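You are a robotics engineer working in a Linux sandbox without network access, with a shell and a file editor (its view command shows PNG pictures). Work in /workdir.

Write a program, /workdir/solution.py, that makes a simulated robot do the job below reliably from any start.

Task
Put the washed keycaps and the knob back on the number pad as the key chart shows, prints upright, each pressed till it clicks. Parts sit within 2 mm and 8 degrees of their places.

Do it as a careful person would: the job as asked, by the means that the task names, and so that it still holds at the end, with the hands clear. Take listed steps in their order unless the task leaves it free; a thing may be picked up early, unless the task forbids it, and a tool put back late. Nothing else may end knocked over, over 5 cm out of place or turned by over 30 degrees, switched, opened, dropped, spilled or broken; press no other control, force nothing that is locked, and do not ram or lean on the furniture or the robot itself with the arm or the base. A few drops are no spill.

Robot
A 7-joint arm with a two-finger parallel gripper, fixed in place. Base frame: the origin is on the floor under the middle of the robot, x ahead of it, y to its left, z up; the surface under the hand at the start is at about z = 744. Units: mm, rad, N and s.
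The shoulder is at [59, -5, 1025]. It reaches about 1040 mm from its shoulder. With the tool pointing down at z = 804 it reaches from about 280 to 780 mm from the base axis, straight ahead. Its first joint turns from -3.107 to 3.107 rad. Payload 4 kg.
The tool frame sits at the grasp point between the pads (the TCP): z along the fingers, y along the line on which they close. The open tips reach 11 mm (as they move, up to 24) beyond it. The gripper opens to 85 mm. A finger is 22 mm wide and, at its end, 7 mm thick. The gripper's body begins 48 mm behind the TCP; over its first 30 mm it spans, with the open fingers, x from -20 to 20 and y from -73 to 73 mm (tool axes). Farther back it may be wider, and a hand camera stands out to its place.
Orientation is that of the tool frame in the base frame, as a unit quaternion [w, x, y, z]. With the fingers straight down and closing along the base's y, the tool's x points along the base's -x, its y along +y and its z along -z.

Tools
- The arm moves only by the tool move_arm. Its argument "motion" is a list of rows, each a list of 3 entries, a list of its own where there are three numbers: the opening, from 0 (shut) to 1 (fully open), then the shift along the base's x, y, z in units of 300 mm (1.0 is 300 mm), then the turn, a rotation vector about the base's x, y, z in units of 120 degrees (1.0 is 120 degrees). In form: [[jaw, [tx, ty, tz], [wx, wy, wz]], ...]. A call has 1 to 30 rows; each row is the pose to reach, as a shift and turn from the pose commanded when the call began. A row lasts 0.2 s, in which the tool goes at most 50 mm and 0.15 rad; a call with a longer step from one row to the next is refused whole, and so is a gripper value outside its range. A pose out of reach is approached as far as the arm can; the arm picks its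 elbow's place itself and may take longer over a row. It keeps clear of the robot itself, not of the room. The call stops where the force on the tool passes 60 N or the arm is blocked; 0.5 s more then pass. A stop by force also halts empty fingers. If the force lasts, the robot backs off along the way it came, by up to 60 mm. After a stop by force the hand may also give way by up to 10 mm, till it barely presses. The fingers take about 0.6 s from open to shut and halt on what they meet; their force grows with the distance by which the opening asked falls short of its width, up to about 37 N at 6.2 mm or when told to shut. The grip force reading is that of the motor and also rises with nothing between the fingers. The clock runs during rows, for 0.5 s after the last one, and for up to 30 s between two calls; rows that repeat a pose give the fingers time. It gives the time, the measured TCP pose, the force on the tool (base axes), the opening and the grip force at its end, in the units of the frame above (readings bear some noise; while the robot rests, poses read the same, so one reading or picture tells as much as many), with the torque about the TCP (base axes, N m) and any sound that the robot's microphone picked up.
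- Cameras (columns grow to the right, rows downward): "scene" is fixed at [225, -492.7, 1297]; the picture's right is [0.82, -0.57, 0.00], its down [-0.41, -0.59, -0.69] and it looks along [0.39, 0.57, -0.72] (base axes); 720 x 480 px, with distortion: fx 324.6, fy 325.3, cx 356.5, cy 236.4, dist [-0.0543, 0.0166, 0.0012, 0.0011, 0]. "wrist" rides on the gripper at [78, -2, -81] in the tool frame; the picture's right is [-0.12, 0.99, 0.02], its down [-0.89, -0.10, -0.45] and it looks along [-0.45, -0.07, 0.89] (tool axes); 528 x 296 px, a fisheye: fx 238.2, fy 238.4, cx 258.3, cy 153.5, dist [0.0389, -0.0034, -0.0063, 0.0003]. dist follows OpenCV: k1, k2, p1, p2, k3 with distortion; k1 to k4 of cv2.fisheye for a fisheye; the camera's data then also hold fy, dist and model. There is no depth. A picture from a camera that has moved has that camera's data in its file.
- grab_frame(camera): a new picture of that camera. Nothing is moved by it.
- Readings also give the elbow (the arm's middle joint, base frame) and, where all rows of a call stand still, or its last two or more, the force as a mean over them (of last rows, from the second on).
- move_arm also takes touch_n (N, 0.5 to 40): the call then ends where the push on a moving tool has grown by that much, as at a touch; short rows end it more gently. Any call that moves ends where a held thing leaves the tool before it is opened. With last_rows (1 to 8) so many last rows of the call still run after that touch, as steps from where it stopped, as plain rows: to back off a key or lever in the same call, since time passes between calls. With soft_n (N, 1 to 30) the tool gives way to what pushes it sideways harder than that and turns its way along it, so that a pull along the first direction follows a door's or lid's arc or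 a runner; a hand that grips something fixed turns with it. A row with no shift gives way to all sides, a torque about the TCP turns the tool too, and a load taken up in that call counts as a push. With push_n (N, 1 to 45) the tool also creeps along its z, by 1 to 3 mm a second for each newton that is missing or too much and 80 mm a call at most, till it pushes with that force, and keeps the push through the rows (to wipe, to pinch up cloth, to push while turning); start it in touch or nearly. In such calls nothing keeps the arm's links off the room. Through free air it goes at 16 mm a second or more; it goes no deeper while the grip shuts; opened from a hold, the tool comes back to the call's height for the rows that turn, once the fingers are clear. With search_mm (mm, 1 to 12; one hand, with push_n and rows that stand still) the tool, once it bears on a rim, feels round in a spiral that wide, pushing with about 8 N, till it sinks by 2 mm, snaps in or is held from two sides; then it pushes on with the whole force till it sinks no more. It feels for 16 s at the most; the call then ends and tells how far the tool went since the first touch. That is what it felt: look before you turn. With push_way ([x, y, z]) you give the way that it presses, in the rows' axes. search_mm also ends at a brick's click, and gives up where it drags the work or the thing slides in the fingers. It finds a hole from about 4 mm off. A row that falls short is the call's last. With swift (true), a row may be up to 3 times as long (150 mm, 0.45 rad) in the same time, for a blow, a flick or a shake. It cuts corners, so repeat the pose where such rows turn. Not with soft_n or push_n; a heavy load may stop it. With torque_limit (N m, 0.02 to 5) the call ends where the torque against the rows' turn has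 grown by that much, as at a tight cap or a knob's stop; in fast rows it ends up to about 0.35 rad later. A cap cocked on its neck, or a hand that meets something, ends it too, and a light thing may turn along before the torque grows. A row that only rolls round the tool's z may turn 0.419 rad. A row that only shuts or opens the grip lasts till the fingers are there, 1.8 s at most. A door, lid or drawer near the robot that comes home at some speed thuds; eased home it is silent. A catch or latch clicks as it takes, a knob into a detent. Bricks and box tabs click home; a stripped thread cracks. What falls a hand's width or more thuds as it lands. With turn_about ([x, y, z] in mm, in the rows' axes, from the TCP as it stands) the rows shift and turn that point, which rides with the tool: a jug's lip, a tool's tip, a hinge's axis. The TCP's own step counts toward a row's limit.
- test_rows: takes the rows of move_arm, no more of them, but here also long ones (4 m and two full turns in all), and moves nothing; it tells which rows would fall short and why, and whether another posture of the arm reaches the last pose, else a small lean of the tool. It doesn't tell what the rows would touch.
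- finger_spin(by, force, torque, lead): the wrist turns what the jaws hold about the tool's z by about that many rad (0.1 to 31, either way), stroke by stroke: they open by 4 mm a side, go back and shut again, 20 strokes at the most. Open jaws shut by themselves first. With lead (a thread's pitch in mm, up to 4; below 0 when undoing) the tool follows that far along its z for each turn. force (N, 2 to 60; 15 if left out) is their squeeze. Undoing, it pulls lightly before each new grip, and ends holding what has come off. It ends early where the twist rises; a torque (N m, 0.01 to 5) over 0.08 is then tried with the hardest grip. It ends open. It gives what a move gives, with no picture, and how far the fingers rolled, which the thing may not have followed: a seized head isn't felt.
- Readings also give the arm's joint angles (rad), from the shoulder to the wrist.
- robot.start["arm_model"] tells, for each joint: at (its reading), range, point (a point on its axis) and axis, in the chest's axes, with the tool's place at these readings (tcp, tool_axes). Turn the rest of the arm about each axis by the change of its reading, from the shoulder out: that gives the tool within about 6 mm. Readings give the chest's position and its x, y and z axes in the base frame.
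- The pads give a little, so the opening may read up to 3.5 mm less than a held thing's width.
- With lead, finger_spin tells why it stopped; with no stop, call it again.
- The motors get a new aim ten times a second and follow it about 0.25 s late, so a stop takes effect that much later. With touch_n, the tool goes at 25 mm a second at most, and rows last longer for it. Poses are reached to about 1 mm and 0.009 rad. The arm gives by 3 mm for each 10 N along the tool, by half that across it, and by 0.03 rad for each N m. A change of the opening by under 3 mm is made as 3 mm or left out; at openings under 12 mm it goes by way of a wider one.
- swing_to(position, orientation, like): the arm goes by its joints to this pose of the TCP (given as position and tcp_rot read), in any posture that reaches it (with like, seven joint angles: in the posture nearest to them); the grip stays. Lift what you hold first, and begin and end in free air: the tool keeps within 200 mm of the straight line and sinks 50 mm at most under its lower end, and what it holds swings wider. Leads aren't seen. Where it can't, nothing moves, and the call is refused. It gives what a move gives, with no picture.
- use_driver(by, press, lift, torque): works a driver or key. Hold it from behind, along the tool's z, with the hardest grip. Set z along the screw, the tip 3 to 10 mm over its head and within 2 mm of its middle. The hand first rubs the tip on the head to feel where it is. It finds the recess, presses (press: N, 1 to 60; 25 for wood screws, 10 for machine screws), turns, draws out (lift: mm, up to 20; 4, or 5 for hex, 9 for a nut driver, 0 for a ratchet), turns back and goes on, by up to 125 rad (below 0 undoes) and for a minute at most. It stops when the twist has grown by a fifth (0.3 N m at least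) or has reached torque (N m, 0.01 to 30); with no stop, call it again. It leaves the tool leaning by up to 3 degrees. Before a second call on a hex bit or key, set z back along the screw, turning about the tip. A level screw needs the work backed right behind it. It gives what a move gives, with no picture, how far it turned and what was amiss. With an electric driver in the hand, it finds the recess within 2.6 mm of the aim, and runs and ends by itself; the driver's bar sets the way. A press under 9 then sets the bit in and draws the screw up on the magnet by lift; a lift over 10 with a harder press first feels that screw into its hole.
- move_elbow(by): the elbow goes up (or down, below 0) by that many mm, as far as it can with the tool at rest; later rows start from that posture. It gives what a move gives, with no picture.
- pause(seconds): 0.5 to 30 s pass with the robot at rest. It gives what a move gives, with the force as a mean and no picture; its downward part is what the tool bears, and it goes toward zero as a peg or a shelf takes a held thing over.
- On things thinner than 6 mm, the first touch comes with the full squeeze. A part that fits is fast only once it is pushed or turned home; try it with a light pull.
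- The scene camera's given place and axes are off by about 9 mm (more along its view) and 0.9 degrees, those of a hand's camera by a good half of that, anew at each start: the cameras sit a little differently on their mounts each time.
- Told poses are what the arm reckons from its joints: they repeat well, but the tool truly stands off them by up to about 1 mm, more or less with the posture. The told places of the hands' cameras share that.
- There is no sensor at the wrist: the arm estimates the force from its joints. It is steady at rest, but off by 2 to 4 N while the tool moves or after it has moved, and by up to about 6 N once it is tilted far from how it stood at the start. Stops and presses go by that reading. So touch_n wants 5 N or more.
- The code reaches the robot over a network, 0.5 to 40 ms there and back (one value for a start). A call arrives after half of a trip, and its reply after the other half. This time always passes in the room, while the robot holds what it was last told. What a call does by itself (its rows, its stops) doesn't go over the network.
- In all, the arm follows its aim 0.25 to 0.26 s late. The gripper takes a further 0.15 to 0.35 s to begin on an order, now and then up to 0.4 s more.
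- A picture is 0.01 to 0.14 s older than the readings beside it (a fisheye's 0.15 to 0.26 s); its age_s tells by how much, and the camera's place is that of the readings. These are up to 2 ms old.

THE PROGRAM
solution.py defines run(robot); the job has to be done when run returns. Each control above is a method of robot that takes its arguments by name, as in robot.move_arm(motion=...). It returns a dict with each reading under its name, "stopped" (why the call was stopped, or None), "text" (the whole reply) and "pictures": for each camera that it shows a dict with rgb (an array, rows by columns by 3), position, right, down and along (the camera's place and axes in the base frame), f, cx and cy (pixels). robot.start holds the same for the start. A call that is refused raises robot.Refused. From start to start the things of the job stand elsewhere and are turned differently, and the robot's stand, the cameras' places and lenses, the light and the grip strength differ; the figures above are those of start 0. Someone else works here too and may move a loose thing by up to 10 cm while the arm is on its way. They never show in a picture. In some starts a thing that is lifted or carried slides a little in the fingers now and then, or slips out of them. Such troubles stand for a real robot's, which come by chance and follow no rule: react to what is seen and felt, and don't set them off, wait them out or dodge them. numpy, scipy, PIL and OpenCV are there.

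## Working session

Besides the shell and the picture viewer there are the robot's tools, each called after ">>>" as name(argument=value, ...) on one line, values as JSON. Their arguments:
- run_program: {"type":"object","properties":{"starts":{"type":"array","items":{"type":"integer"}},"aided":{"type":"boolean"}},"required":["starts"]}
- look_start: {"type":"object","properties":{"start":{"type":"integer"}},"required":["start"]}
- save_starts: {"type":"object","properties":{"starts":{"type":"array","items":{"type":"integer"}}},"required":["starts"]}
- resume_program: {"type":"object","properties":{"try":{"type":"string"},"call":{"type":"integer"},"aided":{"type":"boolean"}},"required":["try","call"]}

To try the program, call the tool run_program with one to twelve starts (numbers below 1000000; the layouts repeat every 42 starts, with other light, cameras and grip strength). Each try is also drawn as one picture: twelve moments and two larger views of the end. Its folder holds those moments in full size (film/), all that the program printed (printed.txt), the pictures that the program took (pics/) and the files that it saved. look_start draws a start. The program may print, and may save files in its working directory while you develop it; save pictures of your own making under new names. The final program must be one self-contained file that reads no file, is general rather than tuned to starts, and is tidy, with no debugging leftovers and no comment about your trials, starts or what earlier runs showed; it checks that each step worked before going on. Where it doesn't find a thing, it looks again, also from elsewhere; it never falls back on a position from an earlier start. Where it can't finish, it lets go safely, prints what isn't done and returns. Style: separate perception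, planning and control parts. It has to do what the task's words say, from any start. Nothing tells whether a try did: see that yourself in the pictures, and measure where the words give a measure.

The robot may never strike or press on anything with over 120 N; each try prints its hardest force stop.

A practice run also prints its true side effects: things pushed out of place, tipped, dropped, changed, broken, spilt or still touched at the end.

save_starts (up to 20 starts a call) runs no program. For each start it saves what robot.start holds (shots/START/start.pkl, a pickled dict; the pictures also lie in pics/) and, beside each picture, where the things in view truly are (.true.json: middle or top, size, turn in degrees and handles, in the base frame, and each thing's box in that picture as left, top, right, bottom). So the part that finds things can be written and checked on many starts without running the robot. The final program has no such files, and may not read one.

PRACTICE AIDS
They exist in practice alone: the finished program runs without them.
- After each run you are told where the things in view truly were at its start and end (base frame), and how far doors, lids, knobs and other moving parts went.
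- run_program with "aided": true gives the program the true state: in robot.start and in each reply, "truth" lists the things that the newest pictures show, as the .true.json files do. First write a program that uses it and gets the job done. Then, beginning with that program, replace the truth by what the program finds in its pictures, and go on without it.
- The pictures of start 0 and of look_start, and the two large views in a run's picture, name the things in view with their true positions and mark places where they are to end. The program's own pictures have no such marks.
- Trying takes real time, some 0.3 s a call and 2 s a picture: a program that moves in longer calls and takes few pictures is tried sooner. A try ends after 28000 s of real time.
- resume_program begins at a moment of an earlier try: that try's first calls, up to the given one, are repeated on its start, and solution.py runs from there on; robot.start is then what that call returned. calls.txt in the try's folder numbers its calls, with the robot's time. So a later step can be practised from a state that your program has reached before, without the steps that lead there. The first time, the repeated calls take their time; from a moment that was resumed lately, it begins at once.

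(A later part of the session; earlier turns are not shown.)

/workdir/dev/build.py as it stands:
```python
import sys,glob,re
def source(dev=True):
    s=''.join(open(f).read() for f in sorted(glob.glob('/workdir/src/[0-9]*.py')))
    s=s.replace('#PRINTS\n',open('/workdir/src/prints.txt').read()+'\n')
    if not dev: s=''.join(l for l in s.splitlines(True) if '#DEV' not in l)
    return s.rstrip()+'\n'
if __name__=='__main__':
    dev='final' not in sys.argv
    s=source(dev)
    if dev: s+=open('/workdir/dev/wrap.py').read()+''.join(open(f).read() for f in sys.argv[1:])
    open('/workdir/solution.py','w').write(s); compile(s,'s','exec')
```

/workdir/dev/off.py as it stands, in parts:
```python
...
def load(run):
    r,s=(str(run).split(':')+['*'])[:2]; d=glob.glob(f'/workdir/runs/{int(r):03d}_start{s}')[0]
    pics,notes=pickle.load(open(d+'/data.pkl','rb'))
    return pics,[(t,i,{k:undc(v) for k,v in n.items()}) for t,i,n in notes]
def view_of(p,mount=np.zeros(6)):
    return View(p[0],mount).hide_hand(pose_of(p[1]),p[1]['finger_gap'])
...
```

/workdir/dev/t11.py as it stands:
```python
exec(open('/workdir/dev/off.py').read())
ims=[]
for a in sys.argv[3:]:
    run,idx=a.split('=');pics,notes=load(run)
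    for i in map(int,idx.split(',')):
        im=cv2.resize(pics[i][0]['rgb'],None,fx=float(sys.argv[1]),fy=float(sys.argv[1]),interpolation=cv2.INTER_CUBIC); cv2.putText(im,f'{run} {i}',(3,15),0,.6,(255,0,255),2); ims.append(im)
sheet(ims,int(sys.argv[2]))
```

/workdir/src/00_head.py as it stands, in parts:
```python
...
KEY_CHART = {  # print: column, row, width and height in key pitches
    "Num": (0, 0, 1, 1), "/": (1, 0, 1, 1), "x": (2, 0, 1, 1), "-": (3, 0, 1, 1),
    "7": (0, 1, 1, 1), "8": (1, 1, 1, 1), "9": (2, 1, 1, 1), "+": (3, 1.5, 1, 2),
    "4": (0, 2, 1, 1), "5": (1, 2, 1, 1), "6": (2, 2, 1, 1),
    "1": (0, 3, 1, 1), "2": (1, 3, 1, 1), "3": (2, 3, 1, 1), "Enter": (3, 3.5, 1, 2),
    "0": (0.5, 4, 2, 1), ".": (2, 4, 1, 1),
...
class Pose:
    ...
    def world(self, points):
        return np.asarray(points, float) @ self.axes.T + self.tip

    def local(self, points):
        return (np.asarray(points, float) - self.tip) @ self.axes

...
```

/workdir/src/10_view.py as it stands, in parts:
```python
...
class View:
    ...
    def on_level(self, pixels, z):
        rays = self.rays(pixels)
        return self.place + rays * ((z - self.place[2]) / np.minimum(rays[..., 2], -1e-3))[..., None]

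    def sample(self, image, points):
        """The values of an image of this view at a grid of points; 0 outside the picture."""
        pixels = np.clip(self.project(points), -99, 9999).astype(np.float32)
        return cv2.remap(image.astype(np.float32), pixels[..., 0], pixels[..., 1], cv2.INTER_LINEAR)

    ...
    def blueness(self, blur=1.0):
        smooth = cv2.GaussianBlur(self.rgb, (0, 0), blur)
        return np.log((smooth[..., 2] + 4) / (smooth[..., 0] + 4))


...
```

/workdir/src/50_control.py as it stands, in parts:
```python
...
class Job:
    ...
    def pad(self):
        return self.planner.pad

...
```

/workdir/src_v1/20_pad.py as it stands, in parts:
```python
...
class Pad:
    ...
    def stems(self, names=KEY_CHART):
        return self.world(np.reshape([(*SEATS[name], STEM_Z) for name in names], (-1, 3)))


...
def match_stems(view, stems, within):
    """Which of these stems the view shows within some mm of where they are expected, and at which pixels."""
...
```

View /workdir/out/a.png

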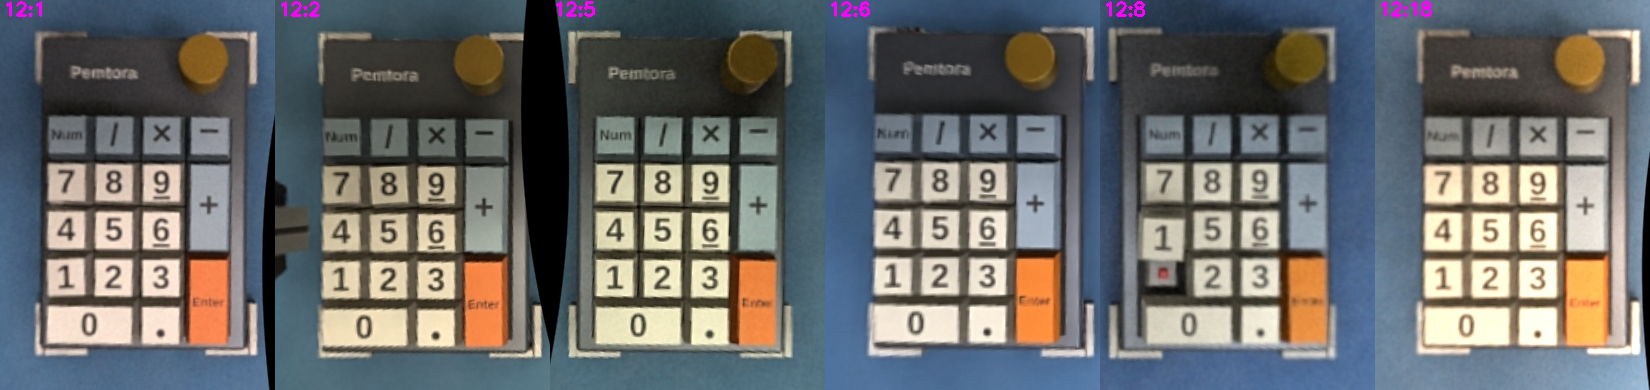

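```bash
cd /workdir && export OMP_NUM_THREADS=1 && cat > /tmp/t.py <<'EOF'
exec(open('/workdir/dev/off.py').read())
for run in '12:1 12:2 12:5 12:6 12:8 12:18'.split():
  pics,notes=load(run); o=[]
  for t,i,n in notes:
    if t=='set':
        v=view_of(pics[i],n['mount']); pad=n['pad']; st=pad.stems([k for k in KEY_CHART if k not in n['seated']+[n['rough'].name]])
        f,px=match_stems(v,st,3)
        if len(f): o.append(np.median(v.on_level(px,st[0,2])-st[f],0)@pad.axes)
  o=np.array(o); print(run,'age',[round(p[0]['age_s'],2) for p in pics[-4:]],o.mean(0),o.std(0),abs(o).max(0))
print(pics[-1][0].keys())
EOF
python3 /tmp/t.py; tail -n 12 runs/012_start8/calls.txt | cut -c1-250;  python3 dev/t11.py 1.5 2 12:8=131,132,99,128
```

```text
12:1 age [0.25, 0.24, 0.24, 0.24] [ 0.14 -0.08  0.  ] [0.3  0.22 0.  ] [0.61 0.46 0.  ]
12:2 age [0.17, 0.19, 0.2, 0.18] [-0.24 -0.1   0.  ] [0.43 0.3  0.  ] [0.91 0.66 0.  ]
12:5 age [0.22, 0.21, 0.22, 0.23] [0.02 0.13 0.  ] [0.35 0.24 0.  ] [0.77 0.72 0.  ]
12:6 age [0.2, 0.19, 0.2, 0.21] [0.55 0.08 0.  ] [0.37 0.28 0.  ] [1.19 0.66 0.  ]
12:8 age [0.19, 0.18, 0.19, 0.18] [0.05 0.12 0.  ] [0.31 0.28 0.  ] [0.7  0.62 0.  ]
12:18 age [0.21, 0.24, 0.23, 0.24] [ 0.03 -0.11  0.  ] [0.41 0.21 0.  ] [0.76 0.57 0.  ]
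dict_keys(['position', 'right', 'down', 'along', 'f', 'cx', 'cy', 'fy', 'dist', 'model', 'age_s', 'rgb'])
516 682.8 s move_arm
517 683.9 s move_arm
518 685.0 s move_arm
519 688.7 s move_arm
520 688.7 s grab_frame
521 690.3 s move_arm
522 691.8 s move_arm
523 694.0 s move_arm
524 695.5 s move_arm
525 696.4 s move_arm
526 697.9 s move_arm
527 697.9 s grab_frame
```

View /workdir/out/a.png

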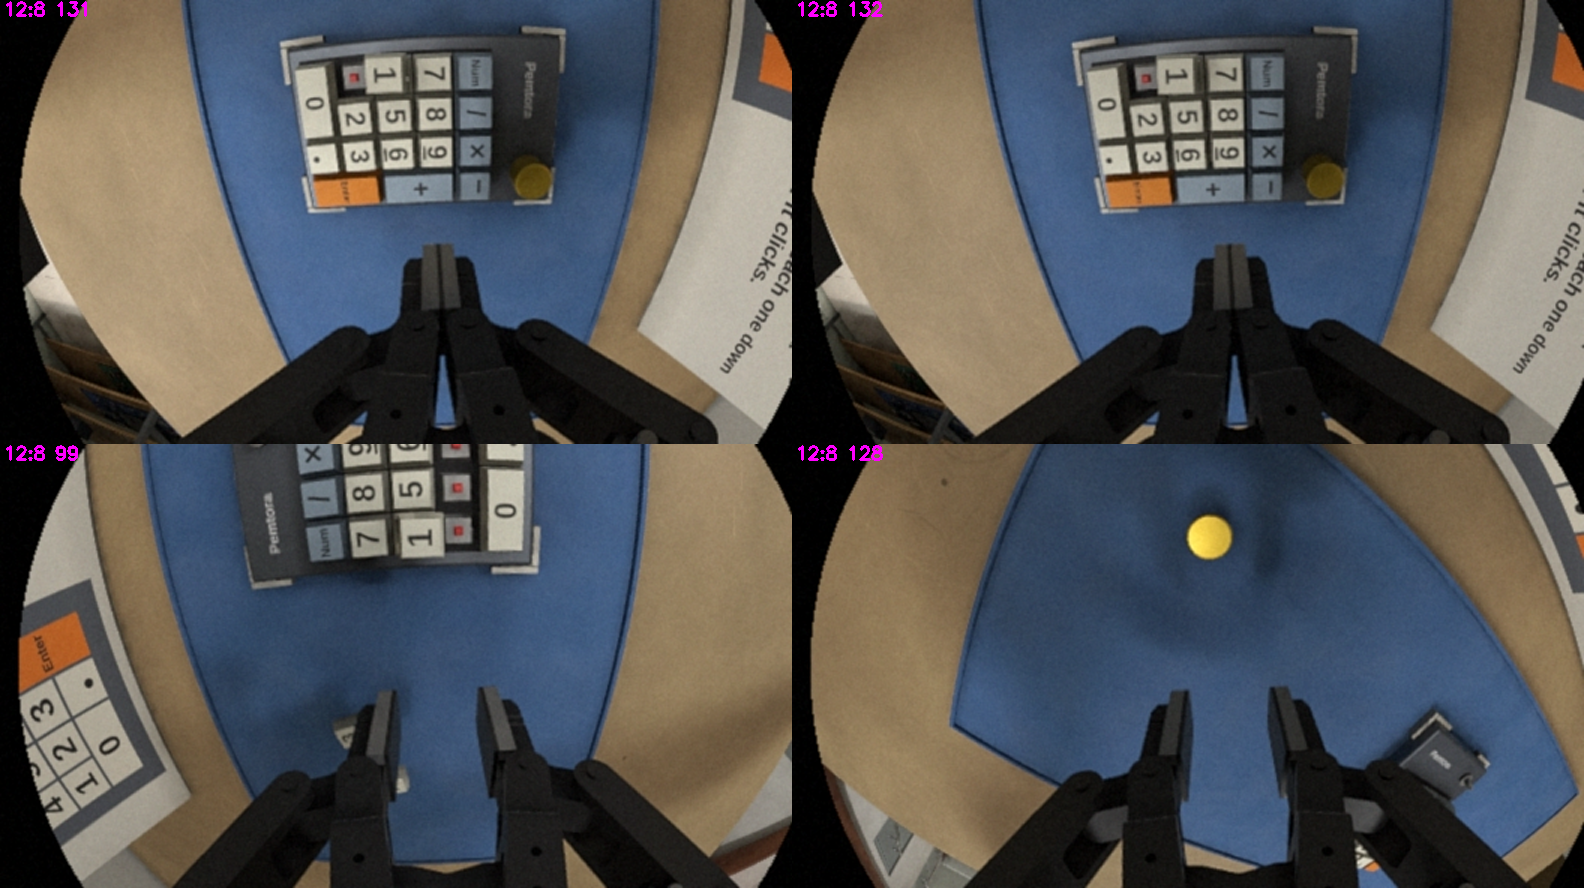

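```bash
cd /workdir && export OMP_NUM_THREADS=1 && rm -rf src_v2 && cp -r src src_v2 && cat > /tmp/t.py <<'EOF'
exec(open('/workdir/dev/off.py').read())
for run in '12:1 12:2 12:5 12:6 12:8 12:18'.split():
  pics,notes=load(run); n=notes[-1][2]; pad=n['pad']; o=[]
  for i in (11,16):
    v=view_of(pics[i],n['mount']); b=v.blueness(); sx=np.sign(pad.local(v.place)[0]); t=np.arange(-25,25,.5)
    for pts,c in (([[sx*(322+a),y,2] for y in(40,50,60) for a in t],322),([[sx*x,-118-a,2] for x in(240,250,260) for a in t],118),([[sx*x,150+a,2] for x in(240,250,260) for a in t],150)):
        s=v.sample(b,pad.world(pts).reshape(3,-1,3)).mean(0); o.append(c+t[np.diff(s).argmin()])
  print(run,round(pad.scale,3),o)
EOF
python3 /tmp/t.py | sed 's/np.float64//g'
```

```text
12:1 0.976 [(330.5), (125.5), (154.5), (330.0), (124.0), (156.0)]
12:2 0.969 [(330.0), (125.0), (154.5), (328.0), (124.0), (155.0)]
12:5 0.958 [(330.0), (124.5), (155.0), (329.0), (125.0), (155.0)]
12:6 0.944 [(329.5), (124.5), (154.5), (330.5), (123.5), (155.5)]
12:8 0.937 [(330.0), (124.0), (155.5), (330.0), (124.0), (156.0)]
12:18 0.97 [(329.5), (124.5), (156.5), (329.5), (125.0), (156.0)]
```

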